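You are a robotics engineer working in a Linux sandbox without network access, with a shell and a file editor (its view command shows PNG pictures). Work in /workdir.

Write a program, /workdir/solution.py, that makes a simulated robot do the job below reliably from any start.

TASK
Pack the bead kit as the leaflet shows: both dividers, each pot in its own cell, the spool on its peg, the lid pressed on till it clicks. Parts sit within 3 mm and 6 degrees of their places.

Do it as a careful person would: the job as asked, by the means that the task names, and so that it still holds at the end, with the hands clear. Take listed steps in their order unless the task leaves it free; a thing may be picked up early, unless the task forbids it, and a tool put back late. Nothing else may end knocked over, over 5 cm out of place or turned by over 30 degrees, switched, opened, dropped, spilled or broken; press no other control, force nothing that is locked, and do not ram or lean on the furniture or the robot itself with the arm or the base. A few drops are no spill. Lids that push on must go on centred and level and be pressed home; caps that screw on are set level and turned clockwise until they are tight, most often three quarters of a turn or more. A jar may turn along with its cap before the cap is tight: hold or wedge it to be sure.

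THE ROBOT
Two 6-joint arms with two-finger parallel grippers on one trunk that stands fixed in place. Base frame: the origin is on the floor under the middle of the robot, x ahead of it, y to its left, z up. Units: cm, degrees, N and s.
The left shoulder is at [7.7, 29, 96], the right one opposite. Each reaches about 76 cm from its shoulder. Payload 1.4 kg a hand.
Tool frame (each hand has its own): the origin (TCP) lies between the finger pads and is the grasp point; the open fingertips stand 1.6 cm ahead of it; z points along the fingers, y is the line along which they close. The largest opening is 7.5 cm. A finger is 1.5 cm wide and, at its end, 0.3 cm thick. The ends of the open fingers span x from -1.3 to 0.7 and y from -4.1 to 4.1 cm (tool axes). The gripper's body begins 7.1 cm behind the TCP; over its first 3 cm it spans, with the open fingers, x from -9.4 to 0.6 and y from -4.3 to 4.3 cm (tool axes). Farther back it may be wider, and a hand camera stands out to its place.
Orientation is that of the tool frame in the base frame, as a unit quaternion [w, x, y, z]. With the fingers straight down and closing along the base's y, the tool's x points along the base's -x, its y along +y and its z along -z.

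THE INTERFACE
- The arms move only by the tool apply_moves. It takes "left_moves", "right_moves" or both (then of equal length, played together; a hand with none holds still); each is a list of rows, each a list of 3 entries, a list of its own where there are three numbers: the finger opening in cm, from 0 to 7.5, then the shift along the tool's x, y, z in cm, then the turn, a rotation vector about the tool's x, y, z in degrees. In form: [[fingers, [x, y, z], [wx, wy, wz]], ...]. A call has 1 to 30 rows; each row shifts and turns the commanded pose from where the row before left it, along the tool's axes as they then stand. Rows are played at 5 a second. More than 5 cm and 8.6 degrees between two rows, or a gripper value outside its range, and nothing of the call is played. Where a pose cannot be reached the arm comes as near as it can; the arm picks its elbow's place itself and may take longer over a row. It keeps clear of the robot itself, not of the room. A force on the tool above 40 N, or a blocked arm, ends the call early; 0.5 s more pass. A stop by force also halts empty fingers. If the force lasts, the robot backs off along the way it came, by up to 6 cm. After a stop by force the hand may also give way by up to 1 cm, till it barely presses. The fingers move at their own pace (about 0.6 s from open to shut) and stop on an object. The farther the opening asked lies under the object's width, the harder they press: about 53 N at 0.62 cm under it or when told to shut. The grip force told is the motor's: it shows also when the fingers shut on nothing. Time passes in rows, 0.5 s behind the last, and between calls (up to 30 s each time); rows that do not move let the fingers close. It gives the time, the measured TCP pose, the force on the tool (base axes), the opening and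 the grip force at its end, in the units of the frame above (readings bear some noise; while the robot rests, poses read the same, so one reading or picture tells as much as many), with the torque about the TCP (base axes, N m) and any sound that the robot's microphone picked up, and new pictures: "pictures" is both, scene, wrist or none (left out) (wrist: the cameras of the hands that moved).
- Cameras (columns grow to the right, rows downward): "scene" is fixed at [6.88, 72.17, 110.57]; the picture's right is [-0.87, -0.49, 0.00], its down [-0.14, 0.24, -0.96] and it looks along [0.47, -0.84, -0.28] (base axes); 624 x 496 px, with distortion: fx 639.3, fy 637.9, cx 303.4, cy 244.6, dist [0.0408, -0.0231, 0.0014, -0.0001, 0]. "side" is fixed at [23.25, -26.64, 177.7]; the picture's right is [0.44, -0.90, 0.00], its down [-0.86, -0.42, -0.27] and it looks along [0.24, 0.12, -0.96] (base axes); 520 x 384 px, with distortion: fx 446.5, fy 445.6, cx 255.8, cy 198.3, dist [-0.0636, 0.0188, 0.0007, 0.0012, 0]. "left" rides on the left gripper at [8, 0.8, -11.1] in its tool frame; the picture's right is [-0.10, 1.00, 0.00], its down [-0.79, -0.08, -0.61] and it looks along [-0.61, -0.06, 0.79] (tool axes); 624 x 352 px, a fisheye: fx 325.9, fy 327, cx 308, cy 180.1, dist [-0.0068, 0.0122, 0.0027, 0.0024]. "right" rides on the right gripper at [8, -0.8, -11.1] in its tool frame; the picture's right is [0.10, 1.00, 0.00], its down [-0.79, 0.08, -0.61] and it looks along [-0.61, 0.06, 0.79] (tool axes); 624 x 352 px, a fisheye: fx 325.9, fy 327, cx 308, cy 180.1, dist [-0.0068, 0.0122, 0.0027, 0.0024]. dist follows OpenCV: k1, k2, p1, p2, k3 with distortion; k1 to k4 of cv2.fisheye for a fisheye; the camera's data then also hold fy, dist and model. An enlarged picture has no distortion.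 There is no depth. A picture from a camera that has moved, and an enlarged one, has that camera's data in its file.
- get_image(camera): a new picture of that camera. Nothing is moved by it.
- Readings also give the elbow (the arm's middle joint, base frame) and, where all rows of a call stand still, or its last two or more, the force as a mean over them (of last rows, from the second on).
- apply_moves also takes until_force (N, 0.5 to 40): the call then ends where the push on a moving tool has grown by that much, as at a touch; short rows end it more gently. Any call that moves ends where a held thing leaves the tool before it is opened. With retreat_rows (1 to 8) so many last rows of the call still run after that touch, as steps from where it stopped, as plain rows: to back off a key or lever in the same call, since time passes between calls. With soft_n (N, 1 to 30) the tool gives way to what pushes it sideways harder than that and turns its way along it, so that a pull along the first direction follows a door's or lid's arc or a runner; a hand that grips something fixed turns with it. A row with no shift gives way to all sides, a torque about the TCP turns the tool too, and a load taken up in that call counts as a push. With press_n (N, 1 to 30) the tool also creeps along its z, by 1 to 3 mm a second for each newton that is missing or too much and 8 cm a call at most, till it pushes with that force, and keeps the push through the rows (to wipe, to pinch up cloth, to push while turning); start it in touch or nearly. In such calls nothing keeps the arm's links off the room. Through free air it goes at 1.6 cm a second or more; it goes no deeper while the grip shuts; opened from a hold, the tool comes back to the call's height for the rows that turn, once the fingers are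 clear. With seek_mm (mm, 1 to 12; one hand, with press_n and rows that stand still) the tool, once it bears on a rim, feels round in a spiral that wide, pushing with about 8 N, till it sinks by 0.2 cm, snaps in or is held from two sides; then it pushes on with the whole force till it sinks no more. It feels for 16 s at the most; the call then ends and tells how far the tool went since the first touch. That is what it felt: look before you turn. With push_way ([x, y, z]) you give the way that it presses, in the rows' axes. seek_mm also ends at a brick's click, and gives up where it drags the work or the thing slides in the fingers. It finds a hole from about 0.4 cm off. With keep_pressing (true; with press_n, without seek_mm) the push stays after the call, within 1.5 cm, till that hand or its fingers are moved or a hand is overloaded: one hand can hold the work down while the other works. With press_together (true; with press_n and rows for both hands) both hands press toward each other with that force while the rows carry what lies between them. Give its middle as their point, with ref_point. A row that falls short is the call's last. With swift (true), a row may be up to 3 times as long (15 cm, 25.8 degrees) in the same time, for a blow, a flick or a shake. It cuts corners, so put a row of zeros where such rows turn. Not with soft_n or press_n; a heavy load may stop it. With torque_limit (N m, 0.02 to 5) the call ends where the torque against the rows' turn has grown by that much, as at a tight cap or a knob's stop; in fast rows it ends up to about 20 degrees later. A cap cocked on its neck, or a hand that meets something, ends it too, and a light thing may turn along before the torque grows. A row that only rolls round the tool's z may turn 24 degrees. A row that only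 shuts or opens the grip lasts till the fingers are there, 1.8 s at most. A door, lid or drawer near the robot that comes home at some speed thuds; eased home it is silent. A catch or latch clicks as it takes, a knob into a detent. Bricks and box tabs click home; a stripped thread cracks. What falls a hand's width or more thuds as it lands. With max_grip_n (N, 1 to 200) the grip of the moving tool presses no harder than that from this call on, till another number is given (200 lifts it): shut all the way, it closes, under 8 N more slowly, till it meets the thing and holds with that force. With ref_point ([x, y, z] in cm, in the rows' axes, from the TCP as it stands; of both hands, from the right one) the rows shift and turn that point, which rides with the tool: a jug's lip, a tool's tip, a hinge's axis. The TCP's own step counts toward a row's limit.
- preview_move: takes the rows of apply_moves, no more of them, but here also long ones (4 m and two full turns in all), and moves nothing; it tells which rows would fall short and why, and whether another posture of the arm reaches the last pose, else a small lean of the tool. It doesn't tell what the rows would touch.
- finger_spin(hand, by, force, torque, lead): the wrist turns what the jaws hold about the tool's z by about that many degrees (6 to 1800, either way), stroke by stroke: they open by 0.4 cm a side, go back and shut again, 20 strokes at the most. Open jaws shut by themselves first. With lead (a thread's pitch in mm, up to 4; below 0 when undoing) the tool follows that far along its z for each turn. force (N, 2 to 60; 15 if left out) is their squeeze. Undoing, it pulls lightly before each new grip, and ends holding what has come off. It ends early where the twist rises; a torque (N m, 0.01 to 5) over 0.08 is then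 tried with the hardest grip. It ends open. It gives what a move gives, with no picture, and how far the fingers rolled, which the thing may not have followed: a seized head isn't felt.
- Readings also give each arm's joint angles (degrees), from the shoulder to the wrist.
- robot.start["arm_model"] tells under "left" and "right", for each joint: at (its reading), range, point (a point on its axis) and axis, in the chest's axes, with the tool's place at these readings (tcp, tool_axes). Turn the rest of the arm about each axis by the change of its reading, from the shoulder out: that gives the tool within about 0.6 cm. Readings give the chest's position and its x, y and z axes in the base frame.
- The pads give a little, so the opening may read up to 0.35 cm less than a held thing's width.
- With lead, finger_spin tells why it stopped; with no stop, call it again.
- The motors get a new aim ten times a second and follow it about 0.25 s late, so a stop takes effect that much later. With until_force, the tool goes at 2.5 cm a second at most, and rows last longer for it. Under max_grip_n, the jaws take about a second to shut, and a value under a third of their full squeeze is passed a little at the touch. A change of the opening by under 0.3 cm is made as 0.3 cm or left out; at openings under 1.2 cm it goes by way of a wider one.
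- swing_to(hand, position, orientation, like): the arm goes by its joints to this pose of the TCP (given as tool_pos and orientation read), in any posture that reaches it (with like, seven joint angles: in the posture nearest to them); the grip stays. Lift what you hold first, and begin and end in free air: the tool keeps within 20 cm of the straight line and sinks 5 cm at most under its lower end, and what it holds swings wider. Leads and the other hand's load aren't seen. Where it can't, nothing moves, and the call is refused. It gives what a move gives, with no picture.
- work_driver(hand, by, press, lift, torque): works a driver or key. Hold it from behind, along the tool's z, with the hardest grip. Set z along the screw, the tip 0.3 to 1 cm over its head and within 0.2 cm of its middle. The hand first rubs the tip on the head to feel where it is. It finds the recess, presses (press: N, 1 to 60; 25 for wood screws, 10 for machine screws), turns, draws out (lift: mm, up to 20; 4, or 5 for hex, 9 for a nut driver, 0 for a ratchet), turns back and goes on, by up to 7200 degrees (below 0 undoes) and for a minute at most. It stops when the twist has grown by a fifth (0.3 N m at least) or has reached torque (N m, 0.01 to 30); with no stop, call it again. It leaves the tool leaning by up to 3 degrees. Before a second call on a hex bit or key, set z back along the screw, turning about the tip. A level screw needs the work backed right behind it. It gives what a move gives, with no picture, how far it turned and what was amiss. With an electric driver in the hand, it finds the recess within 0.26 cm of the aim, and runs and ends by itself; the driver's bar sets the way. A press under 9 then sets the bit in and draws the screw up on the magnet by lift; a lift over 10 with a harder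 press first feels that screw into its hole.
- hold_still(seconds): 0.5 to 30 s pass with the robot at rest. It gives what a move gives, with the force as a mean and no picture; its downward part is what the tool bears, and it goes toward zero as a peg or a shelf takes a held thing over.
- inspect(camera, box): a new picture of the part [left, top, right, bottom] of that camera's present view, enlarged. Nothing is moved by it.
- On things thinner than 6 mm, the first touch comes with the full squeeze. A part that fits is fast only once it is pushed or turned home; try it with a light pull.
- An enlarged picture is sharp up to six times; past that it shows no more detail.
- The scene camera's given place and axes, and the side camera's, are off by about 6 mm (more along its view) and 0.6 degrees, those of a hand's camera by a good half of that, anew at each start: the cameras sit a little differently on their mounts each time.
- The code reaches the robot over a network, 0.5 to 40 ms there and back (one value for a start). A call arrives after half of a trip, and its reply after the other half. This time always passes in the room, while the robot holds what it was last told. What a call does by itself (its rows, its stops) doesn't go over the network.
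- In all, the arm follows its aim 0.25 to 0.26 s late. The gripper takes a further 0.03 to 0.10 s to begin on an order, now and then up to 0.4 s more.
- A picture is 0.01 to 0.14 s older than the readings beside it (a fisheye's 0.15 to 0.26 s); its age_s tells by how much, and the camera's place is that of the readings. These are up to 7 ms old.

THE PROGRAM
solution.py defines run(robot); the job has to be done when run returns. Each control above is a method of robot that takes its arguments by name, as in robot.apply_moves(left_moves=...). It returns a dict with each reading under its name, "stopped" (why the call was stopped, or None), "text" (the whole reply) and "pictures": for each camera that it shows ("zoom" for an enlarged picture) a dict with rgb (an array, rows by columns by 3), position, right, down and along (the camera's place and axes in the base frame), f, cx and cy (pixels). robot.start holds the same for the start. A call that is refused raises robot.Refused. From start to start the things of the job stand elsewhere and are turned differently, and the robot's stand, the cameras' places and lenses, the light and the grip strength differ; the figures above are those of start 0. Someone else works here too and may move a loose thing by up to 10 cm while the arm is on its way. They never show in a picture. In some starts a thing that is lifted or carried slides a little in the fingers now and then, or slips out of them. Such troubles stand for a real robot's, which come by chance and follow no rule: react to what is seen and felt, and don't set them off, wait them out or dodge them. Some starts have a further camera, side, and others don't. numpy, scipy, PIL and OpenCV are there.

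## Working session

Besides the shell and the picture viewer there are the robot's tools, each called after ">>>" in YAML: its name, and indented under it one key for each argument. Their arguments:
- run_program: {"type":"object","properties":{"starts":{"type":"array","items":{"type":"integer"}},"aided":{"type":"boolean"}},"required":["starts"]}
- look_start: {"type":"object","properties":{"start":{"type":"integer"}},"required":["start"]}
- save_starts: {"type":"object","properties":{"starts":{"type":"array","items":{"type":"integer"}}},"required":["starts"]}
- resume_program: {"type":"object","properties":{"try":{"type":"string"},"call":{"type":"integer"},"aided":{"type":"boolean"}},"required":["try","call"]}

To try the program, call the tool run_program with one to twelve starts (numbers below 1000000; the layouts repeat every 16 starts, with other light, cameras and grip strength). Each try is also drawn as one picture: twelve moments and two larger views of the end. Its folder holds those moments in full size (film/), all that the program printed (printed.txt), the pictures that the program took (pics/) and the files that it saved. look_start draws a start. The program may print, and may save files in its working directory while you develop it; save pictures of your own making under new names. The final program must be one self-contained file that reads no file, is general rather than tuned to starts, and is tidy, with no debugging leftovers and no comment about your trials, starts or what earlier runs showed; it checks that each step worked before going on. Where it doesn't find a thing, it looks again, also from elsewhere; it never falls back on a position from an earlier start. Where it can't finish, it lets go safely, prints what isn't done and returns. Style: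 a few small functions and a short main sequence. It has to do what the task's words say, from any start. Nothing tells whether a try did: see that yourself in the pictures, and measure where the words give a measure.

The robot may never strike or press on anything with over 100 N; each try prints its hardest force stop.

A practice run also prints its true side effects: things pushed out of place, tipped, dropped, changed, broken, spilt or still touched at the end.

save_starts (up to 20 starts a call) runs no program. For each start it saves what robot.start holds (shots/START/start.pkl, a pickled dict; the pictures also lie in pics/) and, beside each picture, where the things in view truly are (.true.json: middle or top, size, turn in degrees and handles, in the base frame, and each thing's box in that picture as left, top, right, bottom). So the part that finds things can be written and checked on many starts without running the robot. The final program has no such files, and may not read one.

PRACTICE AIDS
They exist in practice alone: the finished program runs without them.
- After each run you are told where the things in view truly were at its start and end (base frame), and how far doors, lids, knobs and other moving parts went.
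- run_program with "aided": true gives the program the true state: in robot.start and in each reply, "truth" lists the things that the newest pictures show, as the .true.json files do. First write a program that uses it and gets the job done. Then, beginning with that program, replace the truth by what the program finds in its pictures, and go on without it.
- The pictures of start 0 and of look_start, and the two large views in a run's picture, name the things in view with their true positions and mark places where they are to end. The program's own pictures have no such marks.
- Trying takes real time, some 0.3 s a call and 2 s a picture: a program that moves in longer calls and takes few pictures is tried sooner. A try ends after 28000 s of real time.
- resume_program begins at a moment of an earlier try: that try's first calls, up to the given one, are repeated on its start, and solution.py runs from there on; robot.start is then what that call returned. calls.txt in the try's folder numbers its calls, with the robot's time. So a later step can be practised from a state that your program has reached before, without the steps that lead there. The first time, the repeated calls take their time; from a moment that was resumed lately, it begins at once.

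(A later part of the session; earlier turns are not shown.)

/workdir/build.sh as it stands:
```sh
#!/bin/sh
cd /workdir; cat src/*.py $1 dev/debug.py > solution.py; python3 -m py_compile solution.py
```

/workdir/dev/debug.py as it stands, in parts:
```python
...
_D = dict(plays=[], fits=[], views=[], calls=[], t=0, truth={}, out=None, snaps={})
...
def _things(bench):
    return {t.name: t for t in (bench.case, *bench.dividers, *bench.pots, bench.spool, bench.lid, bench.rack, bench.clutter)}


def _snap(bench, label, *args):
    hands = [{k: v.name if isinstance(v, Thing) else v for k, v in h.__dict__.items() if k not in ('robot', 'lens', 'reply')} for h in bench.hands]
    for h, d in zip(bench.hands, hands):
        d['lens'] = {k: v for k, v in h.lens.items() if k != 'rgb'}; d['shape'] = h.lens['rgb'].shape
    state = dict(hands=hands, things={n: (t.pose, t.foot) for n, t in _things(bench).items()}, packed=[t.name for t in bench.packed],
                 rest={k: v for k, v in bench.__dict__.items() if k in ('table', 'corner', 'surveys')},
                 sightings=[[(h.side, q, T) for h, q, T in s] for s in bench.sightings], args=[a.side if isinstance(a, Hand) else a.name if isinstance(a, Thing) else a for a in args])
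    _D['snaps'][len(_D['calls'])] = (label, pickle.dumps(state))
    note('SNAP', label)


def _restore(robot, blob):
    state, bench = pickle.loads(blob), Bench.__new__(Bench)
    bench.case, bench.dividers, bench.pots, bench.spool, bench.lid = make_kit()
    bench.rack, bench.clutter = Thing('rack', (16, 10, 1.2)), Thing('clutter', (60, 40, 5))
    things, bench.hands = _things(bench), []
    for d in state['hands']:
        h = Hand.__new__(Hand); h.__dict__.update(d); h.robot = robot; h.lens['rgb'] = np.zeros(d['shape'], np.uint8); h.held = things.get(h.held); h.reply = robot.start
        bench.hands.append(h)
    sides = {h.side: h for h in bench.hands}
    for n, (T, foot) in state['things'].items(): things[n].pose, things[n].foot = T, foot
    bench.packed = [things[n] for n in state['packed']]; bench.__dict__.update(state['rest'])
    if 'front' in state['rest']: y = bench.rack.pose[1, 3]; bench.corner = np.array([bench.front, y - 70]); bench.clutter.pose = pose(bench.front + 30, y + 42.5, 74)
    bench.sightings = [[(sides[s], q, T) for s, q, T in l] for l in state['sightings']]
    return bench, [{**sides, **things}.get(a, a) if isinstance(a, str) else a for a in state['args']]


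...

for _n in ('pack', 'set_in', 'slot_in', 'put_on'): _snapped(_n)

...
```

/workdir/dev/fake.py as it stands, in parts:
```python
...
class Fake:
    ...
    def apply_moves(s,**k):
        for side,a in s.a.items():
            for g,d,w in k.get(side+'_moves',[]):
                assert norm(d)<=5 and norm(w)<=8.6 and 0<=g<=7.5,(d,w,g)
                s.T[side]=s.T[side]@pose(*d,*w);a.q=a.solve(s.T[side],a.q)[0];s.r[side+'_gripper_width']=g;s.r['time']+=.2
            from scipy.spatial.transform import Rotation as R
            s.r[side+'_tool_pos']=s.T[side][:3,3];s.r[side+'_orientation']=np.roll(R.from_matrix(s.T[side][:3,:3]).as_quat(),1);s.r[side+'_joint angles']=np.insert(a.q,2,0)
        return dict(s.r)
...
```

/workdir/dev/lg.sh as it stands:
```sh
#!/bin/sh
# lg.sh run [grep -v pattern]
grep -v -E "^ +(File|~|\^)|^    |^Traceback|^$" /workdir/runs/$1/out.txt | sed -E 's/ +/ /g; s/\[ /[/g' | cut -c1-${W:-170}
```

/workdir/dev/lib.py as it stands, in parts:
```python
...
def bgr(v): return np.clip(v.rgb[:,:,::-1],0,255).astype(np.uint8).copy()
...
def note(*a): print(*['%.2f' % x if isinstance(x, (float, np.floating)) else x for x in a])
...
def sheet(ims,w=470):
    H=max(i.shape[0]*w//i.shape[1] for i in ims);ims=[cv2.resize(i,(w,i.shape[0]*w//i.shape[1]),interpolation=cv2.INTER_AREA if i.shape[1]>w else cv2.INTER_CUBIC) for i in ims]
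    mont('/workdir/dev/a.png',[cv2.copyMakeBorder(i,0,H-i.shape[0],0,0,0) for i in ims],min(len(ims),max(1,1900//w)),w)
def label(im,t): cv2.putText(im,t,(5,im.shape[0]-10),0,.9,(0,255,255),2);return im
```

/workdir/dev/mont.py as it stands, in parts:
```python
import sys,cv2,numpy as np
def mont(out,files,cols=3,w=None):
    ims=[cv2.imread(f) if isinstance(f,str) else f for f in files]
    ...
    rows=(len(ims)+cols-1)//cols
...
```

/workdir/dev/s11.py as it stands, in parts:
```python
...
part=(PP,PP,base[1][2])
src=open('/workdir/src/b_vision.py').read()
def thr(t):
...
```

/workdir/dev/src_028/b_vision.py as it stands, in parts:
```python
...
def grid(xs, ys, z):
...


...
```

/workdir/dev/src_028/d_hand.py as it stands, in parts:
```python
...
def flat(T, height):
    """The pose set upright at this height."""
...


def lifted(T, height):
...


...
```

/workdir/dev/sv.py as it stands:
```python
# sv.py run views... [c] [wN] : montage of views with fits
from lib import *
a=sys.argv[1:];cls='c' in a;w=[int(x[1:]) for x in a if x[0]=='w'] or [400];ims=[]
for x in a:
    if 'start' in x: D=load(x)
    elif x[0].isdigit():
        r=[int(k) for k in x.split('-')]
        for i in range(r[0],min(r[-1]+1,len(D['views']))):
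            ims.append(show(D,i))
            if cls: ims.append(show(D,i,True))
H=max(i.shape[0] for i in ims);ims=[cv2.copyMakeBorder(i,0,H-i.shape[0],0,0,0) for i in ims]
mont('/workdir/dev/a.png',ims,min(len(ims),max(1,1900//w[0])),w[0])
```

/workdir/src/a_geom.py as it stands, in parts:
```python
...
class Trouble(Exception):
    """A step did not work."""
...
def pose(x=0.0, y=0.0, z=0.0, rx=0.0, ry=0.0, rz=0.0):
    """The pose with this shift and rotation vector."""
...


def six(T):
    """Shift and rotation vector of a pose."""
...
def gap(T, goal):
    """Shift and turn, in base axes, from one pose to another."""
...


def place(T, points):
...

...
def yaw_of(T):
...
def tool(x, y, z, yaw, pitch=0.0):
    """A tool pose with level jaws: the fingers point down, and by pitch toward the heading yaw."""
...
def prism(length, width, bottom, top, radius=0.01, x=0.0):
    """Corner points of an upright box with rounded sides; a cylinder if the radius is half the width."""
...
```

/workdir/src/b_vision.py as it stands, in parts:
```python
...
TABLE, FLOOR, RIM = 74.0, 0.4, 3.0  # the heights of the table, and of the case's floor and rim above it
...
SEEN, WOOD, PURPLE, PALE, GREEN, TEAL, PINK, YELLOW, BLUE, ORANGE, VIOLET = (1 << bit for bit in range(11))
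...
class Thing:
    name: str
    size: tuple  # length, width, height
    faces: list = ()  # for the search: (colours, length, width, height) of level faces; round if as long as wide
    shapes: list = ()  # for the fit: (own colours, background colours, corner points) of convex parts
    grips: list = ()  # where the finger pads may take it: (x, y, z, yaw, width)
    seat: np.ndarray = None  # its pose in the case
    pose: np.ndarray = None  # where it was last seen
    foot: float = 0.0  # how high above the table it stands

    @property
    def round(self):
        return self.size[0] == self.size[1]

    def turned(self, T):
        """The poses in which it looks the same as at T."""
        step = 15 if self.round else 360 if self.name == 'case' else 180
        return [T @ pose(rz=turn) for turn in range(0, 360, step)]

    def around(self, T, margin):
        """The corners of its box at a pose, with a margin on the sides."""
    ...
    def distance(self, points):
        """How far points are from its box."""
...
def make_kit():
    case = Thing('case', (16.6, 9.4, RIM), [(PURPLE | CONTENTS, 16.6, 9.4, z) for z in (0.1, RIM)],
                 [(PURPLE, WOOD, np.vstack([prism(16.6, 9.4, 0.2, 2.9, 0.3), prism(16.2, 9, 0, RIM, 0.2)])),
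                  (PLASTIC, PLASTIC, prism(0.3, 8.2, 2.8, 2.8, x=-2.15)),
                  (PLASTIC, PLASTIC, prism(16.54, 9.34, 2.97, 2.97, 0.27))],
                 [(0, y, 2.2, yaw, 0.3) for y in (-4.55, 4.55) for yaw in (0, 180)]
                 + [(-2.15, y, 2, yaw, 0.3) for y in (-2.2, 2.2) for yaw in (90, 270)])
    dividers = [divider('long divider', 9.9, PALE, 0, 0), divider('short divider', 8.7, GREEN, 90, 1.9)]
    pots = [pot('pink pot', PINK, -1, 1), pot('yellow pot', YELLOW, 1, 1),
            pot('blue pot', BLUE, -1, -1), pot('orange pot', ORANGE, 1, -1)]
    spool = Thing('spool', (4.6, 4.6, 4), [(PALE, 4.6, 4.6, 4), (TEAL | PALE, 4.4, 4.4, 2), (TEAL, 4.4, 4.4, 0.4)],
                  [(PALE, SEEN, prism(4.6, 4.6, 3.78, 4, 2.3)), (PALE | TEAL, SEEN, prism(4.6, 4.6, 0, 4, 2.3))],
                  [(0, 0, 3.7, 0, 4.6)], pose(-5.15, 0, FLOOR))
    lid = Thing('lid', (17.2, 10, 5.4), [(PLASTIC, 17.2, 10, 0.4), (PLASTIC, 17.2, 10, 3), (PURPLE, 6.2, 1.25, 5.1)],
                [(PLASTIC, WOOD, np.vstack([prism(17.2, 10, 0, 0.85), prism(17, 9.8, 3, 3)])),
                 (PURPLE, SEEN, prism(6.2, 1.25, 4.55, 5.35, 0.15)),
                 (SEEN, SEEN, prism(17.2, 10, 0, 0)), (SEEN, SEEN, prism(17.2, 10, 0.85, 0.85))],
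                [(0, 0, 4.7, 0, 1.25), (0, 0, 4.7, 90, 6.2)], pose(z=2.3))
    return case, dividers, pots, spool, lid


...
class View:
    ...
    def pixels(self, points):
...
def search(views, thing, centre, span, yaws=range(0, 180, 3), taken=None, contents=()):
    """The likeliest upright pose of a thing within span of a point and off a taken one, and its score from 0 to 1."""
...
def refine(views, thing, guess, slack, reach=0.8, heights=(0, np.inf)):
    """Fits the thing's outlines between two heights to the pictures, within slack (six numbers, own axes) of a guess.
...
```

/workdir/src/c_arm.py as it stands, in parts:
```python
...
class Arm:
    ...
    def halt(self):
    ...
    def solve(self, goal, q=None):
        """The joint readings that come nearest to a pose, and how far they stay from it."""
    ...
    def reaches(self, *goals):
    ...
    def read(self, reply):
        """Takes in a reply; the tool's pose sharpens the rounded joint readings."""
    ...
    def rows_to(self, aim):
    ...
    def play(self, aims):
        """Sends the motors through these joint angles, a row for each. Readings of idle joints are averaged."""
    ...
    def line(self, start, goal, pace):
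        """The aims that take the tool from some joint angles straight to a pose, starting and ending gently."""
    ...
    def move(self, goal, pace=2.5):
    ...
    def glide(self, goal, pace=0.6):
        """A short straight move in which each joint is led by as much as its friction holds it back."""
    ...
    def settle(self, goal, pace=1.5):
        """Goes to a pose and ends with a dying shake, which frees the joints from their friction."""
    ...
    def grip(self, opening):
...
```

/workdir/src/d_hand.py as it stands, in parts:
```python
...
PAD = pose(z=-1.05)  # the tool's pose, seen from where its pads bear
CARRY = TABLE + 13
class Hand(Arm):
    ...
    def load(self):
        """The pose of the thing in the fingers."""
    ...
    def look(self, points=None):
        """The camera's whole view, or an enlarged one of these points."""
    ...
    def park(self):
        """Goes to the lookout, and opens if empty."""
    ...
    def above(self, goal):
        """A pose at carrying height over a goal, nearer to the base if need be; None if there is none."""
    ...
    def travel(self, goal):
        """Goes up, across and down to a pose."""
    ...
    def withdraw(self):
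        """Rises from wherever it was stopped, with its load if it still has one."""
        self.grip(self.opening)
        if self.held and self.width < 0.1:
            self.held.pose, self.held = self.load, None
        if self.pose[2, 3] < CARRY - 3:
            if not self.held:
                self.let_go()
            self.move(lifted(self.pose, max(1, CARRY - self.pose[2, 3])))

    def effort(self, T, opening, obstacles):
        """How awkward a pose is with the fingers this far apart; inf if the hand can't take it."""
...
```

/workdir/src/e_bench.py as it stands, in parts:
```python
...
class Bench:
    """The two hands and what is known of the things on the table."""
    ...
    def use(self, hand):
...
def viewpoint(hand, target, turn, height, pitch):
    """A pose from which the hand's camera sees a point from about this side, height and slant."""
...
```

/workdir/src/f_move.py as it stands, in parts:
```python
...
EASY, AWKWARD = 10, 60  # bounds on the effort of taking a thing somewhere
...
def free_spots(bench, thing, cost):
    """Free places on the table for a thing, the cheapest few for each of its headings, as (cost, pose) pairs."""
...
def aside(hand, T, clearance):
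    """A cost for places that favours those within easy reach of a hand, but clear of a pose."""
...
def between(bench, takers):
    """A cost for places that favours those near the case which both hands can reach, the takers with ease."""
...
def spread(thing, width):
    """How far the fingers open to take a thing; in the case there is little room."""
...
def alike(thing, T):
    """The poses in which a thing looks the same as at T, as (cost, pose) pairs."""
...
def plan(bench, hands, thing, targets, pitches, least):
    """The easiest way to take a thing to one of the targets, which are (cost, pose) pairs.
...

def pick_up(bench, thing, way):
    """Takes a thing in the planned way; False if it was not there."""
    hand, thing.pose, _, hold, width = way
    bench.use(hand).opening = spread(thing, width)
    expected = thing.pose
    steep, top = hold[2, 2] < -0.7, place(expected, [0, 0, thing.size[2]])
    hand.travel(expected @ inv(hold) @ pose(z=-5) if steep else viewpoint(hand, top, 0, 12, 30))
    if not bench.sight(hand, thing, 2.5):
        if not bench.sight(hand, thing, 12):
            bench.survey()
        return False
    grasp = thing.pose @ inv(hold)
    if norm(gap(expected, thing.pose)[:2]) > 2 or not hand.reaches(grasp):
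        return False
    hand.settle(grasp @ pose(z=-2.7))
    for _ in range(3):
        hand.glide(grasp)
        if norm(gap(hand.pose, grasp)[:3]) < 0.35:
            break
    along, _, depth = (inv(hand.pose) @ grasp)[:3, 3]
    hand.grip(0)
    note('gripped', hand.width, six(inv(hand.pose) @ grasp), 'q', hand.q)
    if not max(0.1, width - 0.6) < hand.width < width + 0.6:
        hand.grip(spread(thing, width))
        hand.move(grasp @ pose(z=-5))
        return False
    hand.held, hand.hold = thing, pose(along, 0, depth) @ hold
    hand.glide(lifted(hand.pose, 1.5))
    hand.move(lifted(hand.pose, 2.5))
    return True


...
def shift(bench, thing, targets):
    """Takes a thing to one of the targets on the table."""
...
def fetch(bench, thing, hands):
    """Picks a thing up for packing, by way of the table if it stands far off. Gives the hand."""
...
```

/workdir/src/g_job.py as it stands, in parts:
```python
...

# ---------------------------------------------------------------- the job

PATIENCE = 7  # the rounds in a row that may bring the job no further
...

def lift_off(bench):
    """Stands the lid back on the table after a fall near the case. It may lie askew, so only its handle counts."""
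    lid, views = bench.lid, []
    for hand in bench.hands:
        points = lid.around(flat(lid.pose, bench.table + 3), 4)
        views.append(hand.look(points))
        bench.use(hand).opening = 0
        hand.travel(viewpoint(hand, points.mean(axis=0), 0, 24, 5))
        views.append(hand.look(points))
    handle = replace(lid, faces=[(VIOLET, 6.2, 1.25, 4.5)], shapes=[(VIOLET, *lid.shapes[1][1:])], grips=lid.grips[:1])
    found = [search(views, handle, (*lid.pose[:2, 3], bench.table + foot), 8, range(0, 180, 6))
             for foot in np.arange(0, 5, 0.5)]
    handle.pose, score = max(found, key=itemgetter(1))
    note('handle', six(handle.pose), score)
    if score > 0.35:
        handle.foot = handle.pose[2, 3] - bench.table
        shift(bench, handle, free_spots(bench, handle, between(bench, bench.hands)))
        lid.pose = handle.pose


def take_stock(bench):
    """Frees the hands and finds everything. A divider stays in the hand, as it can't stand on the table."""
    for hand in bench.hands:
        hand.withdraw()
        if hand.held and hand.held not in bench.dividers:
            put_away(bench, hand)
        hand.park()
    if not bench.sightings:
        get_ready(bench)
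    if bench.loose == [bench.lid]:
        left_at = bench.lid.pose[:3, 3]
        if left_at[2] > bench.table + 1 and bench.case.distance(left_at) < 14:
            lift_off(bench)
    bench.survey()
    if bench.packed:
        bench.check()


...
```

View /workdir/dev/a.png

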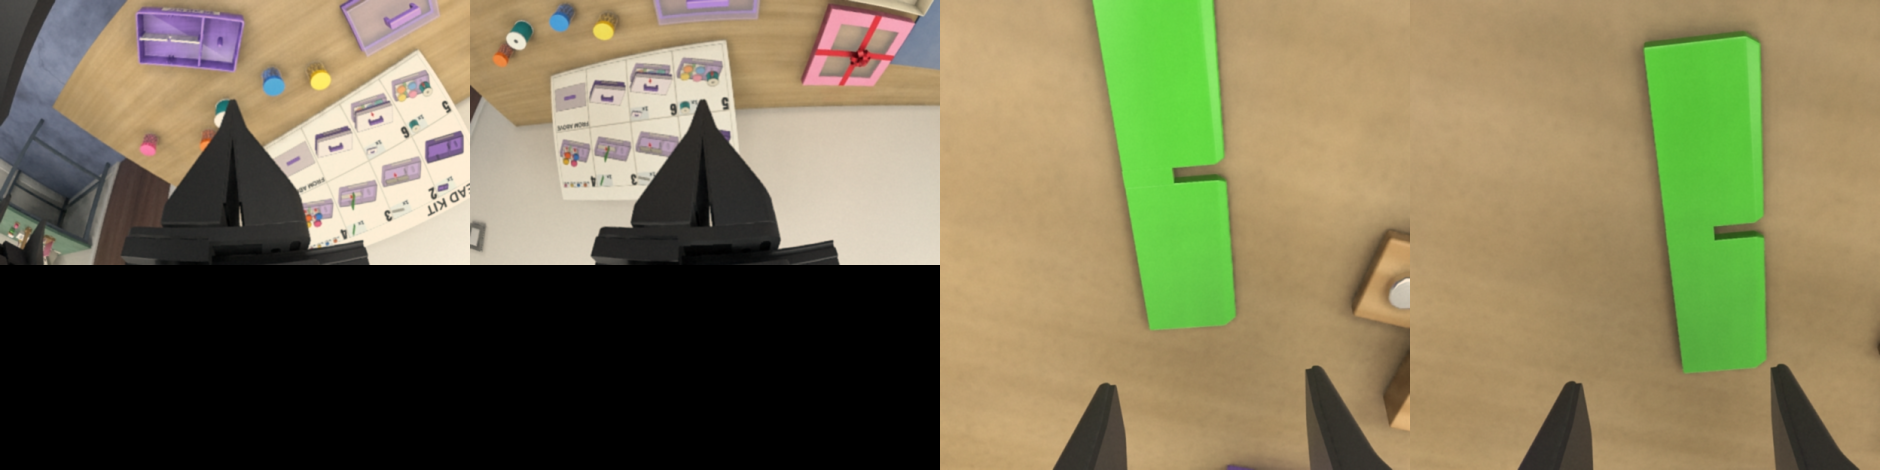

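```bash
cd /workdir; cp -r src dev/src_029; cat > /tmp/e2.py <<'EOF'
import sys; sys.path.insert(0,'dev'); from ed import sub
sub('b_vision.py',
('''    foot: float = 0.0  # how high above the table it stands
''','''    foot: float = 0.0  # how high above the table it stands
    period: int = 180  # the least turn after which it looks the same
    fallen: bool = False
'''),
('''        step = 15 if self.round else 360 if self.name == 'case' else 180
        return [T @ pose(rz=turn) for turn in range(0, 360, step)]
''','''        return [T @ pose(rz=turn) for turn in range(0, 360, 15 if self.round else self.period)]
'''),
('''for y in (-2.2, 2.2) for yaw in (90, 270)])''','''for y in (-2.2, 2.2) for yaw in (90, 270)], period=360)'''),
)
sub('d_hand.py',
('self.held.pose, self.held = self.load, None','self.held.pose, self.held.fallen, self.held = self.load, True, None'),
)
sub('f_move.py',
('''def pick_up(bench, thing, way):
    """Takes a thing in the planned way; False if it was not there."""
    hand, thing.pose, _, hold, width = way
''','''def close_on(hand, thing, hold, width):
    """Goes onto a thing and shuts the fingers; backs off and gives False unless they meet its width."""
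    grasp = thing.pose @ inv(hold)
    hand.settle(grasp @ pose(z=-2.7))
    for _ in range(3):
        hand.glide(grasp)
        if norm(gap(hand.pose, grasp)[:3]) < 0.35:
            break
    along, _, depth = (inv(hand.pose) @ grasp)[:3, 3]
    hand.grip(0)
    note('gripped', hand.width, six(inv(hand.pose) @ grasp), 'q', hand.q)
    if not max(0.1, width - 0.6) < hand.width < width + 0.6:
        hand.grip(spread(thing, width))
        hand.move(grasp @ pose(z=-5))
        return False
    hand.held, hand.hold = thing, pose(along, 0, depth) @ hold
    return True


def pick_up(bench, thing, way):
    """Takes a thing in the planned way; False if it was not there."""
    hand, thing.pose, _, hold, width = way
'''),
('''    grasp = thing.pose @ inv(hold)
    if norm(gap(expected, thing.pose)[:2]) > 2 or not hand.reaches(grasp):
        return False
    hand.settle(grasp @ pose(z=-2.7))
    for _ in range(3):
        hand.glide(grasp)
        if norm(gap(hand.pose, grasp)[:3]) < 0.35:
            break
    along, _, depth = (inv(hand.pose) @ grasp)[:3, 3]
    hand.grip(0)
    note('gripped', hand.width, six(inv(hand.pose) @ grasp), 'q', hand.q)
    if not max(0.1, width - 0.6) < hand.width < width + 0.6:
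        hand.grip(spread(thing, width))
        hand.move(grasp @ pose(z=-5))
        return False
    hand.held, hand.hold = thing, pose(along, 0, depth) @ hold
''','''    if norm(gap(expected, thing.pose)[:2]) > 2 or not hand.reaches(thing.pose @ inv(hold)):
        return False
    if not close_on(hand, thing, hold, width):
        return False
'''),
)
s=open('src/g_job.py').read()
a=s.index('def lift_off(');b=s.index('def take_stock(')
s=s[:a]+s[b:]
s=s.replace('''    if bench.loose == [bench.lid]:
        left_at = bench.lid.pose[:3, 3]
        if left_at[2] > bench.table + 1 and bench.case.distance(left_at) < 14:
            lift_off(bench)
''','''    for thing in bench.loose:
        if thing.fallen:
            (recover_divider if thing in bench.dividers else recover_lid)(bench, thing)
            thing.fallen = False
''')
s=s.replace('''# ---------------------------------------------------------------- the job
''','''# ---------------------------------------------------------------- after a fall

def find_fallen(bench, part):
    """Looks for a part near where it was lost, at any height. Gives the closest view if it is there."""
    points, views = part.around(flat(part.pose, bench.table + 3), 5), [[], []]
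    for hand in sorted(bench.hands, key=lambda hand: -norm(hand.base - part.pose[:2, 3])):
        views[0].append(bench.use(hand).look(points))
        if norm(hand.base - part.pose[:2, 3]) < 58:
            hand.opening = 0
            hand.travel(viewpoint(hand, points.mean(axis=0), 0, 24, 5))
            views[1].append(hand.look(points))
    views = sum(views, [])
    found = [search(views, part, (*part.pose[:2, 3], bench.table + foot), 8, range(0, 180, 6))
             for foot in np.arange(0, 5, 0.5)]
    part.pose, score = max(found, key=itemgetter(1))
    part.foot = part.pose[2, 3] - bench.table
    note('fallen', part.name, six(part.pose), score, [round(s, 2) for _, s in found])
    return views[-1] if score > 0.35 else None


def recover_lid(bench, lid):
    """Stands the lid back on the table after a fall near the case. It may lie askew, so only its handle counts."""
    handle = replace(lid, faces=[(VIOLET, 6.2, 1.25, 4.5)], shapes=[(VIOLET, *lid.shapes[1][1:])], grips=lid.grips[:1])
    if bench.case.distance(lid.pose[:3, 3]) < 14 and find_fallen(bench, handle):
        shift(bench, handle, free_spots(bench, handle, between(bench, bench.hands)))
        lid.pose = handle.pose


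def recover_divider(bench, divider):
    """Pinches a divider that lies flat by its edges, and passes it upright from the right hand to the left."""
    colour, length, *_ = divider.faces[0]
    plate = replace(divider, size=(length, 2.4, 0.3), faces=[(colour, length, 2.4, 0.3)], period=360,
                    shapes=[(colour, SEEN, prism(length, 2.4, 0, 0.3))],
                    grips=[(1.6 - length / 2, 0, 0.2, yaw, 2.4) for yaw in (0, 180)])
    view = find_fallen(bench, plate)
    if view is None:
        return
    plate.pose = refine([view], plate, plate.pose, (2, 2, 0.2, 0.3, 0.3, 8))[0]
    lines = place(plate.pose, grid(np.linspace(-1, 1, 41), np.array([-0.7, 0.7]), 0.3))
    unevenness = cv2.remap(view.rgb, np.float32(view.pixels(lines)), None, cv2.INTER_LINEAR).std(axis=1).sum(axis=1)
    note('notch', six(plate.pose), unevenness)
    if (unevenness[1] > unevenness[0]) != (divider is bench.dividers[0]):
        plate.pose = plate.pose @ pose(rz=180)  # its y points to the top edge; only the long one is notched there
    divider.pose, taker, giver = plate.pose, *bench.hands
    if norm(giver.base - plate.pose[:2, 3]) > 50:
        shift(bench, plate, free_spots(bench, plate, between(bench, [giver])))
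        divider.pose = plate.pose
    for _ in range(4):
        way = plan(bench, [giver], plate, alike(plate, plate.pose), (0, 10, 20), AWKWARD)
        if way and pick_up(bench, plate, way):
            giver.held, giver.hold = divider, giver.hold @ pose(0, -1.2, 0.15, rx=-90)
            return hand_over(giver, taker)
    raise Trouble(f'the {divider.name} could not be picked up')


def hand_over(giver, taker):
    """Holds a divider upright between the arms, where the other hand takes it by its faces."""
    divider, views = giver.held, []
    x, y, z, yaw, width = divider.grips[0]
    hold = inv(tool(x, y, z - 0.1, yaw) @ PAD)
    giver.travel(lifted(giver.pose, 6))
    giver.move(pose(39, 2, TABLE + 13, rz=-45) @ pose(rx=-15) @ inv(giver.hold))
    giver.settle(giver.pose)
    taker.opening = spread(divider, width)
    for tilt in (-30, 0):
        taker.move(giver.load @ pose(rx=tilt) @ inv(hold) @ pose(z=-5))
        views.append(taker.look(divider.around(giver.load, 2)))
    divider.pose, support = refine(views, divider, giver.load, (1, 1, 1, 2, 2, 3), 1.2)
    note('handed', six(inv(giver.load) @ divider.pose), support, giver.q, taker.q)
    if support < 0.3 or not close_on(taker, divider, hold, width):
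        raise Trouble(f'the {divider.name} did not pass from hand to hand')
    giver.held = None
    giver.grip(4)
    giver.glide(giver.pose @ pose(z=-2))
    giver.move(giver.pose @ pose(z=-5))
    giver.park()


# ---------------------------------------------------------------- the job
''')
open('src/g_job.py','w').write(s)
EOF
python3 /tmp/e2.py; cd dev; cat > h1.py <<'EOF'
from lib import *
r=type('R',(),{})();r.start=pickle.load(open('/workdir/shots/4/start.pkl','rb'));B=Bench(r);L,Rr=B.hands
for d in B.dividers:
  for yaw in (0,180):
   for pitch in (0,20):
    hold=inv(tool(1.6-d.size[0]/2,0,0.2,yaw,pitch)@PAD)@pose(0,-1.2,.15,rx=-90)
    T=pose(39,2,TABLE+13,rz=-45)@pose(rx=-15);G=T@inv(hold)
    x,y,z,yw,w=d.grips[0];h=inv(tool(x,y,z-.1,yw)@PAD)
    print(d.name,yaw,pitch,G[:3,2],*Rr.solve(G),'|',*[L.solve(T@pose(rx=t)@inv(h)@pose(z=-zz)) for t,zz in ((-30,5),(0,0))])
EOF
python3 h1.py | sed 's/array//g; s/np.float64//g' | cut -c1-260
```

```text
long divider 0 0 [ 0.68  0.68 -0.26] [ 41.54  29.74 147.98 -72.71  86.66  89.11] 0.0021446614728629705 | (([ 21.23,  68.17,  24.00,  85.00,  49.19, -30.11]), (4.443451912343012)) (([ 34.77,  54.50,  45.10,  83.11,  75.24, -10.58]), (0.0001109457558692155))
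long divider 0 20 [ 0.88  0.40 -0.24] [ 53.99  28.95 148.22 -71.09 118.67  92.65] 2.9248435313702008e-05 | (([ 21.23,  68.17,  24.00,  85.00,  49.19, -30.11]), (4.443451912343012)) (([ 34.77,  54.50,  45.10,  83.11,  75.24, -10.58]), (0.0001109457558692155))
long divider 180 0 [ 0.68  0.68 -0.26] [ 58.56  30.33 146.07 -70.99 103.10 -86.42] 0.0005997449712878844 | (([ 21.23,  68.17,  24.00,  85.00,  49.19, -30.11]), (4.443451912343012)) (([ 34.77,  54.50,  45.10,  83.11,  75.24, -10.58]), (0.0001109457558692155))
long divider 180 20 [ 0.40  0.88 -0.24] [ 46.44  29.13 149.13 -73.39  71.40 -89.60] 1.749712236895004e-05 | (([ 21.23,  68.17,  24.00,  85.00,  49.19, -30.11]), (4.443451912343012)) (([ 34.77,  54.50,  45.10,  83.11,  75.24, -10.58]), (0.0001109457558692155))
short divider 0 0 [ 0.68  0.68 -0.26] [ 40.36  29.77 147.88 -72.61  85.53  88.80] 0.0019046157913860035 | (([ 22.01,  70.51,  24.00,  85.00,  48.69, -27.39]), (4.981915037488652)) (([35.15, 58.71, 37.35, 85.00, 75.20, -9.81]), (0.6462897548575436))
short divider 0 20 [ 0.88  0.40 -0.24] [ 52.82  28.93 148.44 -71.46 117.55  92.28] 2.8283389528720047e-05 | (([ 22.01,  70.51,  24.00,  85.00,  48.69, -27.39]), (4.981915037488652)) (([35.15, 58.71, 37.35, 85.00, 75.20, -9.81]), (0.6462897548575436))
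short divider 180 0 [ 0.68  0.68 -0.26] [ 57.45  30.24 146.40 -71.30 102.02 -86.73] 0.0007181419166340091 | (([ 22.01,  70.51,  24.00,  85.00,  48.69, -27.39]), (4.981915037488652)) (([35.15, 58.71, 37.35, 85.00, 75.20, -9.81]), (0.6462897548575436))
short divider 180 20 [ 0.40  0.88 -0.24] [ 45.25  29.08 149.14 -73.25  70.25 -89.93] 1.914131105457035e-05 | (([ 22.01,  70.51,  24.00,  85.00,  48.69, -27.39]), (4.981915037488652)) (([35.15, 58.71, 37.35, 85.00, 75.20, -9.81]), (0.6462897548575436))
```

```bash
cd /workdir/dev; sed -i 's/pose(39,2,TABLE+13,rz=-45)/pose(32,13,TABLE+12,rz=-31)/; s/(-30,5),(0,0)/(-25,5),(0,0)/' h1.py; python3 h1.py | sed 's/array//g; s/np.float64//g' | cut -c1-260; cd ..; python3 - <<'EOF'
import sys; sys.path.insert(0,'dev'); from ed import sub
sub('g_job.py',('pose(39, 2, TABLE + 13, rz=-45)','pose(32, 13, TABLE + 12, rz=-31)'),('for tilt in (-30, 0)','for tilt in (-25, 0)'))
s=open('dev/debug.py').read()
s=s.replace("things={n: (t.pose, t.foot) for n","fallen=[n for n, t in _things(bench).items() if t.fallen], things={n: (t.pose, t.foot) for n")
s=s.replace("    bench.packed = [things[n]","    for n in state.get('fallen', []): things[n].fallen = True\n    bench.packed = [things[n]")
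s=s.replace("for _n in ('pack', 'set_in', 'slot_in', 'put_on')","for _n in ('pack', 'set_in', 'slot_in', 'put_on', 'recover_divider')")
open('dev/debug.py','w').write(s)
EOF
cat /tmp/drop.tpl; cat > /tmp/b1.py <<'EOF'


_pack = pack
def pack(bench, thing):
    globals()['pack'] = _pack
    thing.pose, thing.fallen = pose(38.8, 18, 84, rz=-37), True
    take_stock(bench)
    _pack(bench, thing)
EOF
python3 dev/rs.py 029_start1012 195 /tmp/b1.py
```

```text
long divider 0 0 [ 0.50  0.83 -0.26] [ 56.94  36.10 137.32 -68.42  88.02  89.47] 0.0007865178866279705 | (([  8.70,  32.50,  86.19,  78.96,  53.50, -28.16]), (0.00012348048211956205)) (([ 24.78,  22.33, 100.51,  58.81,  75.09,  -6.43]), (8.779993036941545e-05)
long divider 0 20 [ 0.76  0.60 -0.24] [ 67.80  35.49 137.42 -66.86 118.49  92.59] 8.765807779633816e-06 | (([  8.70,  32.50,  86.19,  78.96,  53.50, -28.16]), (0.00012348048211956205)) (([ 24.78,  22.33, 100.51,  58.81,  75.09,  -6.43]), (8.779993036941545e-05
long divider 180 0 [ 0.50  0.83 -0.26] [ 71.80  36.81 135.21 -66.66 102.36 -86.63] 0.0001395409444508383 | (([  8.70,  32.50,  86.19,  78.96,  53.50, -28.16]), (0.00012348048211956205)) (([ 24.78,  22.33, 100.51,  58.81,  75.09,  -6.43]), (8.779993036941545e-0
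long divider 180 20 [ 0.17  0.95 -0.24] [ 61.23  35.55 138.41 -69.16  72.16 -89.39] 4.573106823816298e-06 | (([  8.70,  32.50,  86.19,  78.96,  53.50, -28.16]), (0.00012348048211956205)) (([ 24.78,  22.33, 100.51,  58.81,  75.09,  -6.43]), (8.779993036941545e-
short divider 0 0 [ 0.50  0.83 -0.26] [ 55.92  36.13 137.25 -68.37  87.03  89.21] 0.0006948301588333395 | (([  9.73,  36.25,  80.09,  80.58,  53.20, -26.93]), (0.0001118415209997601)) (([25.10, 26.23, 94.86, 60.49, 75.08, -6.11]), (3.7794719153395076e-05))
short divider 0 20 [ 0.76  0.60 -0.24] [ 66.78  35.45 137.65 -67.19 117.51  92.27] 8.499315393607049e-06 | (([  9.73,  36.25,  80.09,  80.58,  53.20, -26.93]), (0.0001118415209997601)) (([25.10, 26.23, 94.86, 60.49, 75.08, -6.11]), (3.7794719153395076e-05))
short divider 180 0 [ 0.50  0.83 -0.26] [ 70.82  36.71 135.54 -66.94 101.42 -86.89] 0.00016856698565740404 | (([  9.73,  36.25,  80.09,  80.58,  53.20, -26.93]), (0.0001118415209997601)) (([25.10, 26.23, 94.86, 60.49, 75.08, -6.11]), (3.7794719153395076e-05))
short divider 180 20 [ 0.17  0.95 -0.24] [ 60.19  35.51 138.45 -69.07  71.16 -89.67] 5.0268968020097825e-06 | (([  9.73,  36.25,  80.09,  80.58,  53.20, -26.93]), (0.0001118415209997601)) (([25.10, 26.23, 94.86, 60.49, 75.08, -6.11]), (3.7794719153395076e-05))

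_put_on, _drops = put_on, [pose(DX, DY, rz=DYAW), pose(-1, -2, rz=12), pose(-2, -6, rz=25), pose(0.3, 0.2, rz=2), pose(2, -8.5, rz=-10), pose(-13, -2, rz=-20)]
def put_on(bench, hand, seat):
    if not _drops: return _put_on(bench, hand, seat)
    first = len(_drops) == 6
    hand.travel(hand.above(bench.case.pose @ seat @ _drops.pop(0) @ inv(hand.hold)))
    hand.grip(4); hand.grip(0)
    if not first: raise Trouble('dropped')
    work(bench, False)
pack short divider 195
```

>>> resume_program:
  try: "029_start1012"
  call: 195
  aided: true

```text
start 1012: the program ran to its end; ended at 609 s after 121 calls; force stops 0; side effects: none; picture: runs/034_start1012/film.png
truly, at the start (base frame, cm): purple bead case middle [37.9, 5.5, 75.5], turned 140.0 degrees; long divider middle [36.7, 33.5, 75.8], turned -90.0 degrees; short divider middle [41.7, 33.5, 75.8], turned -90.0 degrees; pink bead pot middle [49.0, -24.4, 76.1], turned 25.0 degrees; yellow bead pot middle [56.0, 14.3, 76.1], turned -85.0 degrees; blue bead pot middle [52.1, 6.8, 76.1], turned -29.0 degrees; orange bead pot middle [56.8, -12.6, 76.1], turned 47.0 degrees; elastic cord spool middle [53.4, -4.7, 76.0], turned 8.0 degrees; clear case lid middle [52.2, 32.5, 76.7], turned 91.0 degrees
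truly, at the end (base frame, cm): purple bead case middle [36.9, 0.7, 75.5], turned -137.0 degrees; long divider middle [34.8, -1.3, 75.6], turned -137.0 degrees; short divider middle [34.8, -1.4, 75.6], turned -47.0 degrees; pink bead pot middle [49.0, -24.4, 76.1], turned 25.0 degrees; yellow bead pot middle [56.0, 14.3, 76.1], turned -85.0 degrees; blue bead pot middle [52.1, 6.8, 76.1], turned -29.0 degrees; orange bead pot middle [56.8, -12.6, 76.1], turned 47.0 degrees; elastic cord spool middle [53.4, -4.7, 76.0], turned 8.0 degrees; clear case lid middle [52.2, 32.5, 76.7], turned 91.0 degrees
```

```bash
cd /workdir; W=210 dev/lg.sh 034_start1012 | grep -vE " case (left|right)| find " | head -50; cd dev; python3 sv.py 034_start1012 0-7 w470
```

```text
 0 c0 v-1 SNAP pack short divider
 393 c2 v-1 SNAP recover_divider short divider
 415 c11 v3 fallen short divider [38.05 20.05 73.98 0.00 0.00 18.00] 0.78 [0.78, 0.62, 0.43, 0.38, 0.28, 0.22, 0.22, 0.22, 0.22, 0.23]
 415 c11 v3 notch [38.15 19.87 73.56 0.16 -0.16 19.82] [3.16 56.54]
 415 c11 v3 plan short divider 1.69 ('left', array([30.00, 9.50, 90.00]), 'pitch', 0)
 420 c14 v4 sight short divider [37.94 20.08 73.80 0.01 0.01 -159.98] moved [-0.20 0.21 0.25] score 0.73 support 0.95
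 429 c19 v4 gripped 2.28 [-0.05 0.00 0.59 0.13 -0.07 -0.17] q [11.31 43.56 98.58 39.11 90.61 31.48]
 445 c28 v4 set down [0.01 0.07 -0.05 0.27 0.08 0.21]
 449 c31 v4 plan short divider 0.23 ('right', array([30.00, 9.43, 89.79]), 'pitch', 0)
 465 c37 v5 sight short divider [30.04 9.83 74.21 0.04 -0.04 90.32] moved [0.03 0.41 0.24] score 0.93 support 0.93
 474 c42 v5 gripped 2.27 [-0.27 -0.19 0.52 0.45 -0.63 -0.04] q [60.71 57.13 70.44 51.05 88.19 -25.47]
 498 c52 v7 handed [-0.82 0.78 -0.84 -0.74 1.57 0.40] 0.77 [56.98 38.06 137.45 -72.80 85.21 93.81] [22.99 25.41 85.00 73.27 75.44 -7.79]
 505 c55 v7 gripped 0.19 [0.10 0.00 -0.07 -0.05 -0.10 0.42] q [23.89 27.92 95.20 61.71 75.29 -6.11]
 555 c76 v15 CHECK long divider [-0.01 0.00 0.01 -0.00 -0.04 -0.04] 0.62
 555 c76 v15 SNAP slot_in 
 568 c82 v17 SEEN short divider [0.62 0.12 3.36 0.06 -3.34 -0.02] change [0.40 -0.01 -0.20 -0.00 -1.22 -0.17] support 0.73
 571 c83 v17 AIM [-1.13 -0.29 -0.03] away [0.04 -0.18 -0.94 -0.24 -0.18 -0.04] q [47.45 55.47 60.72 63.55 90.58 1.25]
 584 c96 v19 SEEN short divider [0.63 -0.12 3.80 -0.35 -3.39 -0.13] change [0.05 -0.01 -0.02 0.00 0.22 -0.10] support 0.74
 584 c96 v19 AIM [0.02 0.41 0.13] away [-0.21 0.39 -0.84 0.89 0.36 0.14] q [47.43 55.47 60.46 62.53 90.21 1.23]
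 586 c100 v21 SEEN short divider [0.66 -0.00 3.78 -0.03 -3.52 -0.22] change [-0.02 -0.00 -0.00 0.00 -0.22 -0.03] support 0.75
 586 c100 v21 AIM [0.09 0.08 0.22] away [-0.33 0.33 -0.82 0.76 0.68 0.22] q [47.44 55.46 60.52 62.48 90.53 1.25]
 588 c103 v23 SEEN short divider [-0.01 0.00 2.08 0.04 -1.53 -0.04] change [-0.01 -0.00 0.01 -0.00 -0.34 -0.01] support 0.74
 588 c103 v23 ENDS [-0.01 0.01 1.97 -0.01 0.00 2.20]
 591 c106 v25 SEEN short divider [-0.07 -0.00 1.65 0.07 -0.90 0.21] change [0.01 -0.00 -0.07 -0.00 0.41 -0.03] support 0.78
 591 c106 v25 ENDS [-0.07 -0.02 1.58 -0.07 0.02 1.71]
 591 c106 v25 ENDS [-0.07 -0.02 1.58 -0.07 0.02 1.71]
 592 c109 v27 SEEN short divider [-0.04 0.02 1.25 0.03 0.10 0.02] change [-0.04 -0.00 -0.02 -0.00 0.05 -0.06] support 0.78
 592 c109 v27 DOWN [-0.04 0.01 1.26 -0.04 0.02 1.25]
 594 c112 v29 SEEN short divider [-0.06 0.02 -0.08 0.08 0.24 -0.27] change [0.02 -0.00 -0.01 0.00 0.38 0.03] support 0.74
 594 c112 v29 DOWN [-0.06 0.04 -0.07 -0.06 -0.00 -0.10]
 609 c121 v31 CHECK short divider [0.01 0.04 -0.00 -0.00 0.10 0.04] 0.69
 609 c121 v31 end
```

View /workdir/dev/a.png

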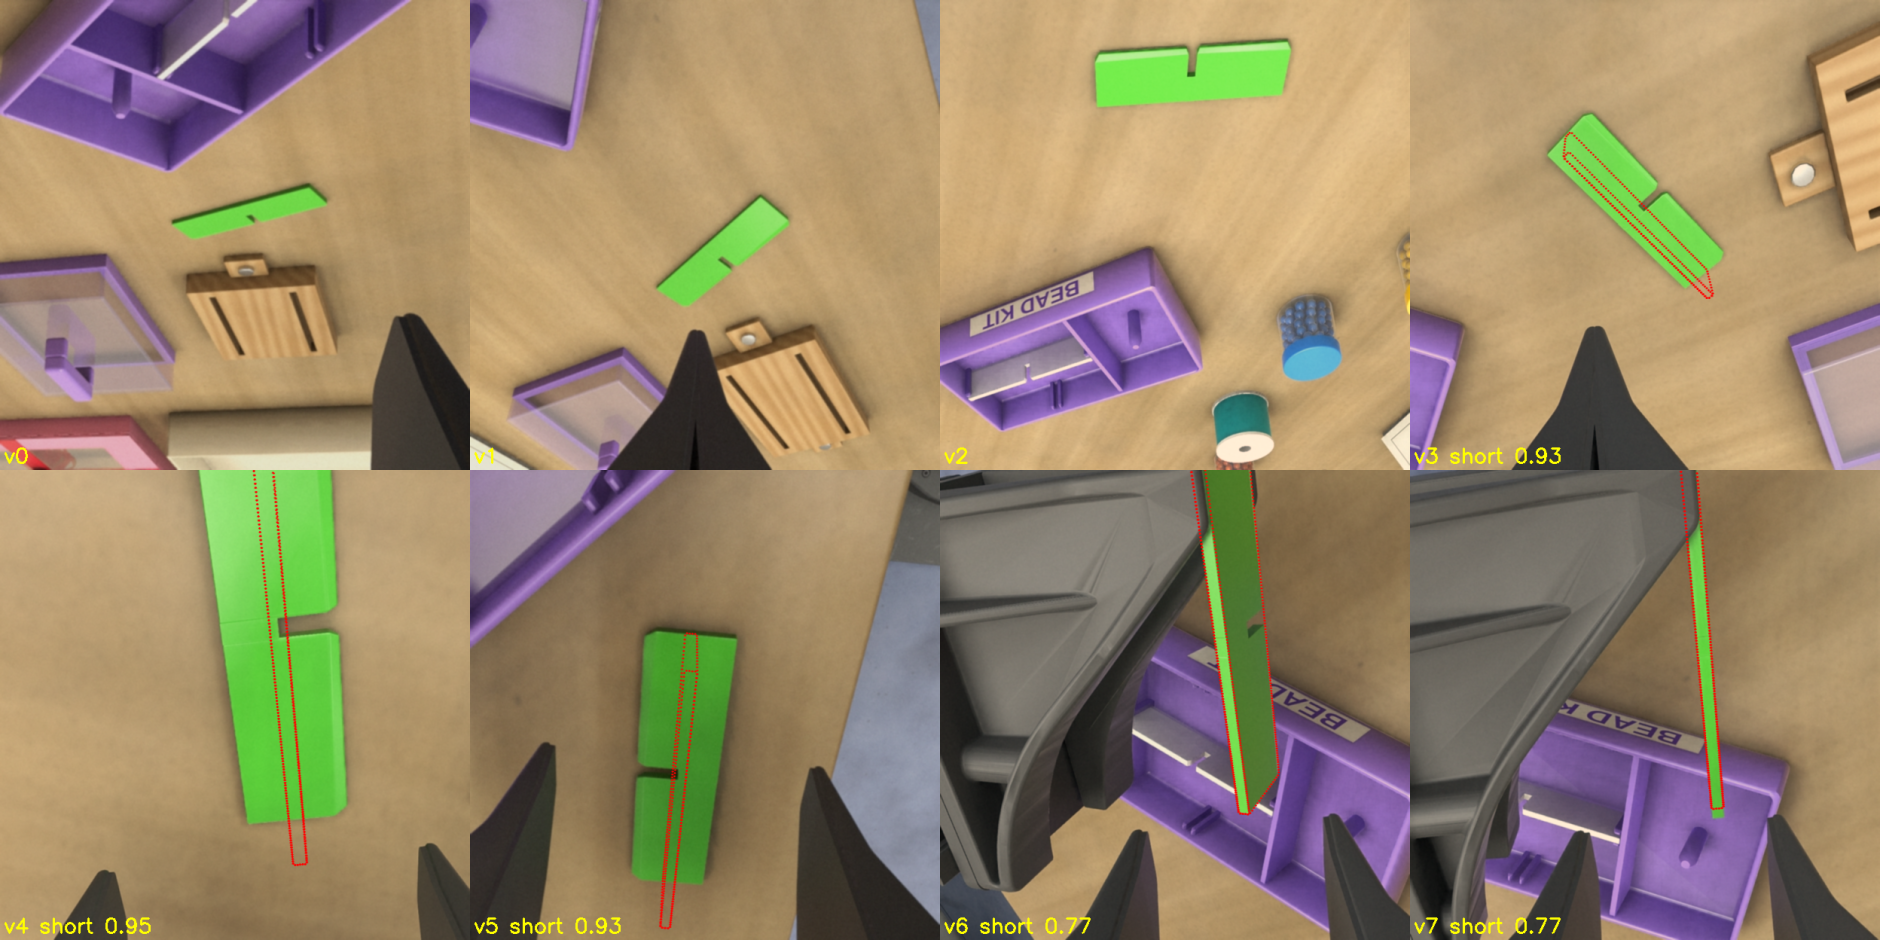

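```bash
cd /workdir; python3 - <<'EOF'
import sys; sys.path.insert(0,'dev'); from ed import sub
sub('g_job.py',('(1.6 - length / 2, 0, 0.2, yaw','(1.6 - length / 2, 0, 0.3, yaw'),('@ inv(hold) @ pose(z=-5))\n        views','@ inv(hold) @ pose(z=-7))\n        views'))
EOF
cat > dev/dropper.py <<'EOF'


def drop_at(hand, goal):
    "carries the load through goal (a pose of the load) and opens on the way"
    goal = goal @ inv(hand.hold)
    hand.move(hand.above(hand.pose) if hand.pose[2, 3] < CARRY - 1.5 else hand.pose)
    aims = hand.line(hand.aim - hand.sag, goal, 2.5)
    hand.play(aims[:-6]) if len(aims) > 6 else None
    rows = []
    for k, aim in enumerate(aims[-6:] + aims[-1:]):
        hand.opening = 7.5 if k >= len(aims[-6:]) - 3 else 0
        rows += hand.rows_to(aim)
    hand.read(hand.robot.apply_moves(**{hand.side + '_moves': rows}, pictures='none'))
    hand.grip(0)
    hand.halt()
EOF
cat dev/dropper.py > /tmp/b2.py; cat >> /tmp/b2.py <<'EOF'


def pack(bench, thing):
    def truth(thing):
        for h in bench.hands: h.park()
        for h in bench.hands: h.look(bench.case.around(bench.case.pose, 10))
        t = _D['truth'][thing.name]; note('TRUTH', thing.name, {k: v for k, v in t.items() if k not in ('name', 'box')})
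        return t
    for thing, off in zip([*bench.pots, bench.spool], [(0, 0, 9), (0.6, -0.5, 5), (-2, 1, 9), (0, -2.2, 9), (0.5, 0.5, 9)]):
        hand = bench.use(fetch(bench, thing, bench.hands))
        T = max([T for _, T in free_spots(bench, thing, aside(hand, hand.load, 14))[:1] if True], key=lambda T: 0)
        drop_at(hand, pose(*T[:2, 3], TABLE + 10, rz=yaw_of(hand.load))); hand.held = None
        t = truth(thing)
        if abs(t['centre'][2] - 76.05) < 0.1:
            thing.pose = pose(*t['centre'][:2], bench.table)
            hand = bench.use(fetch(bench, thing, bench.hands))
            seat = min(thing.turned(thing.seat), key=lambda T: hand.effort(bench.case.pose @ T @ inv(hand.hold), 5, []))
            drop_at(hand, bench.case.pose @ pose(*off) @ seat); hand.held = None
            truth(thing)
        bench.packed.append(thing)
EOF
python3 dev/rs.py 029_start1020 "pack pink" /tmp/b2.py
```

```text
pack pink pot 252
```

>>> resume_program:
  try: "029_start1020"
  call: 252
  aided: true

```text
start 1020: the program ran to its end; ended at 765 s after 145 calls; force stops 0; side effects: none; picture: runs/035_start1020/film.png
truly, at the start (base frame, cm): purple bead case middle [52.4, -3.2, 75.5], turned -23.0 degrees; long divider middle [41.7, 28.5, 75.8], turned -90.0 degrees; short divider middle [46.7, 28.5, 75.8], turned -90.0 degrees; pink bead pot middle [36.2, 3.3, 76.1], turned -41.0 degrees; yellow bead pot middle [55.7, -27.2, 76.1], turned 116.0 degrees; blue bead pot middle [38.1, -20.7, 76.1], turned 137.0 degrees; orange bead pot middle [47.4, -18.9, 76.1], turned -47.0 degrees; elastic cord spool middle [45.4, 10.4, 76.0], turned -39.0 degrees; clear case lid middle [62.7, 35.3, 76.7], turned 90.0 degrees; gift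 box middle [45.2, 60.5, 76.0], turned -90.0 degrees
truly, at the end (base frame, cm): purple bead case middle [40.1, -2.8, 75.5], turned 49.0 degrees; long divider middle [42.1, -0.5, 75.6], turned -131.0 degrees; short divider middle [42.1, -0.5, 75.6], turned -41.0 degrees; pink bead pot middle [38.0, -8.7, 76.2], turned -41.0 degrees; yellow bead pot middle [41.9, -3.8, 77.2], turned 135.0 degrees; blue bead pot middle [48.7, -10.6, 76.1], turned -2.0 degrees; orange bead pot middle [51.6, -3.5, 75.9], turned -120.0 degrees; elastic cord spool middle [60.0, 18.9, 76.3], turned -90.0 degrees; clear case lid middle [62.7, 35.3, 76.7], turned 90.0 degrees; gift box middle [45.2, 60.5, 76.0], turned -90.0 degrees
```

```bash
cd /workdir; W=230 dev/lg.sh 035_start1020 | grep -E "TRUTH|!!|Err|TROUB"; cd dev; cat > o5.py <<'EOF'
from lib import *
import re
D=load('035_start1020');v=[int(re.search(r' v(\d+)',l)[1]) for l in open('/workdir/runs/035_start1020/out.txt') if 'TRUTH' in l]
sheet([label(bgr(view(D,i)),'v%d'%i) for i in v+[v[-1]-1]],470)
EOF
python3 o5.py
```

```text
 500 c11 v0 !! None ['heard: thud']
 509 c16 v2 TRUTH pink pot {'centre': [53.8, -33.6, 76.1], 'size': [3.8, 3.8, 4.2], 'yaw': -83.0, 'tilt': 0, 'foot_top_z': [74.0, 78.2]}
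 541 c32 v5 TRUTH pink pot {'centre': [38.0, -8.7, 76.2], 'size': [3.8, 3.8, 4.2], 'yaw': -41.0, 'tilt': 90, 'foot_top_z': [73.6, 78.9]}
 571 c48 v8 TRUTH yellow pot {'centre': [42.4, -29.1, 76.1], 'size': [3.8, 3.8, 4.2], 'yaw': 116.0, 'tilt': 0, 'foot_top_z': [74.0, 78.2]}
 607 c66 v11 TRUTH yellow pot {'centre': [42.1, -4.0, 77.2], 'size': [3.8, 3.8, 4.2], 'yaw': 138.0, 'tilt': 48, 'foot_top_z': [74.3, 80.0]}
 628 c77 v12 !! None ['heard: thud']
 635 c81 v14 TRUTH blue pot {'centre': [38.5, -28.9, 76.1], 'size': [3.8, 3.8, 4.2], 'yaw': 138.0, 'tilt': 0, 'foot_top_z': [74.0, 78.2]}
 668 c97 v17 TRUTH blue pot {'centre': [48.4, -9.9, 76.1], 'size': [3.8, 3.8, 4.2], 'yaw': 6.0, 'tilt': 180, 'foot_top_z': [74.0, 78.2]}
 696 c112 v20 TRUTH orange pot {'centre': [37.4, -28.9, 76.1], 'size': [3.8, 3.8, 4.2], 'yaw': -47.0, 'tilt': 0, 'foot_top_z': [74.0, 78.2]}
 730 c128 v23 TRUTH orange pot {'centre': [51.6, -3.5, 75.9], 'size': [3.8, 3.8, 4.2], 'yaw': -120.0, 'tilt': 90, 'foot_top_z': [73.9, 77.9]}
 755 c140 v24 !! None ['heard: thud']
 764 c145 v26 TRUTH spool {'centre': [60.0, 18.9, 76.3], 'size': [4.6, 4.6, 4.0], 'yaw': -90.0, 'tilt': 90, 'foot_top_z': [73.1, 79.5]}
```

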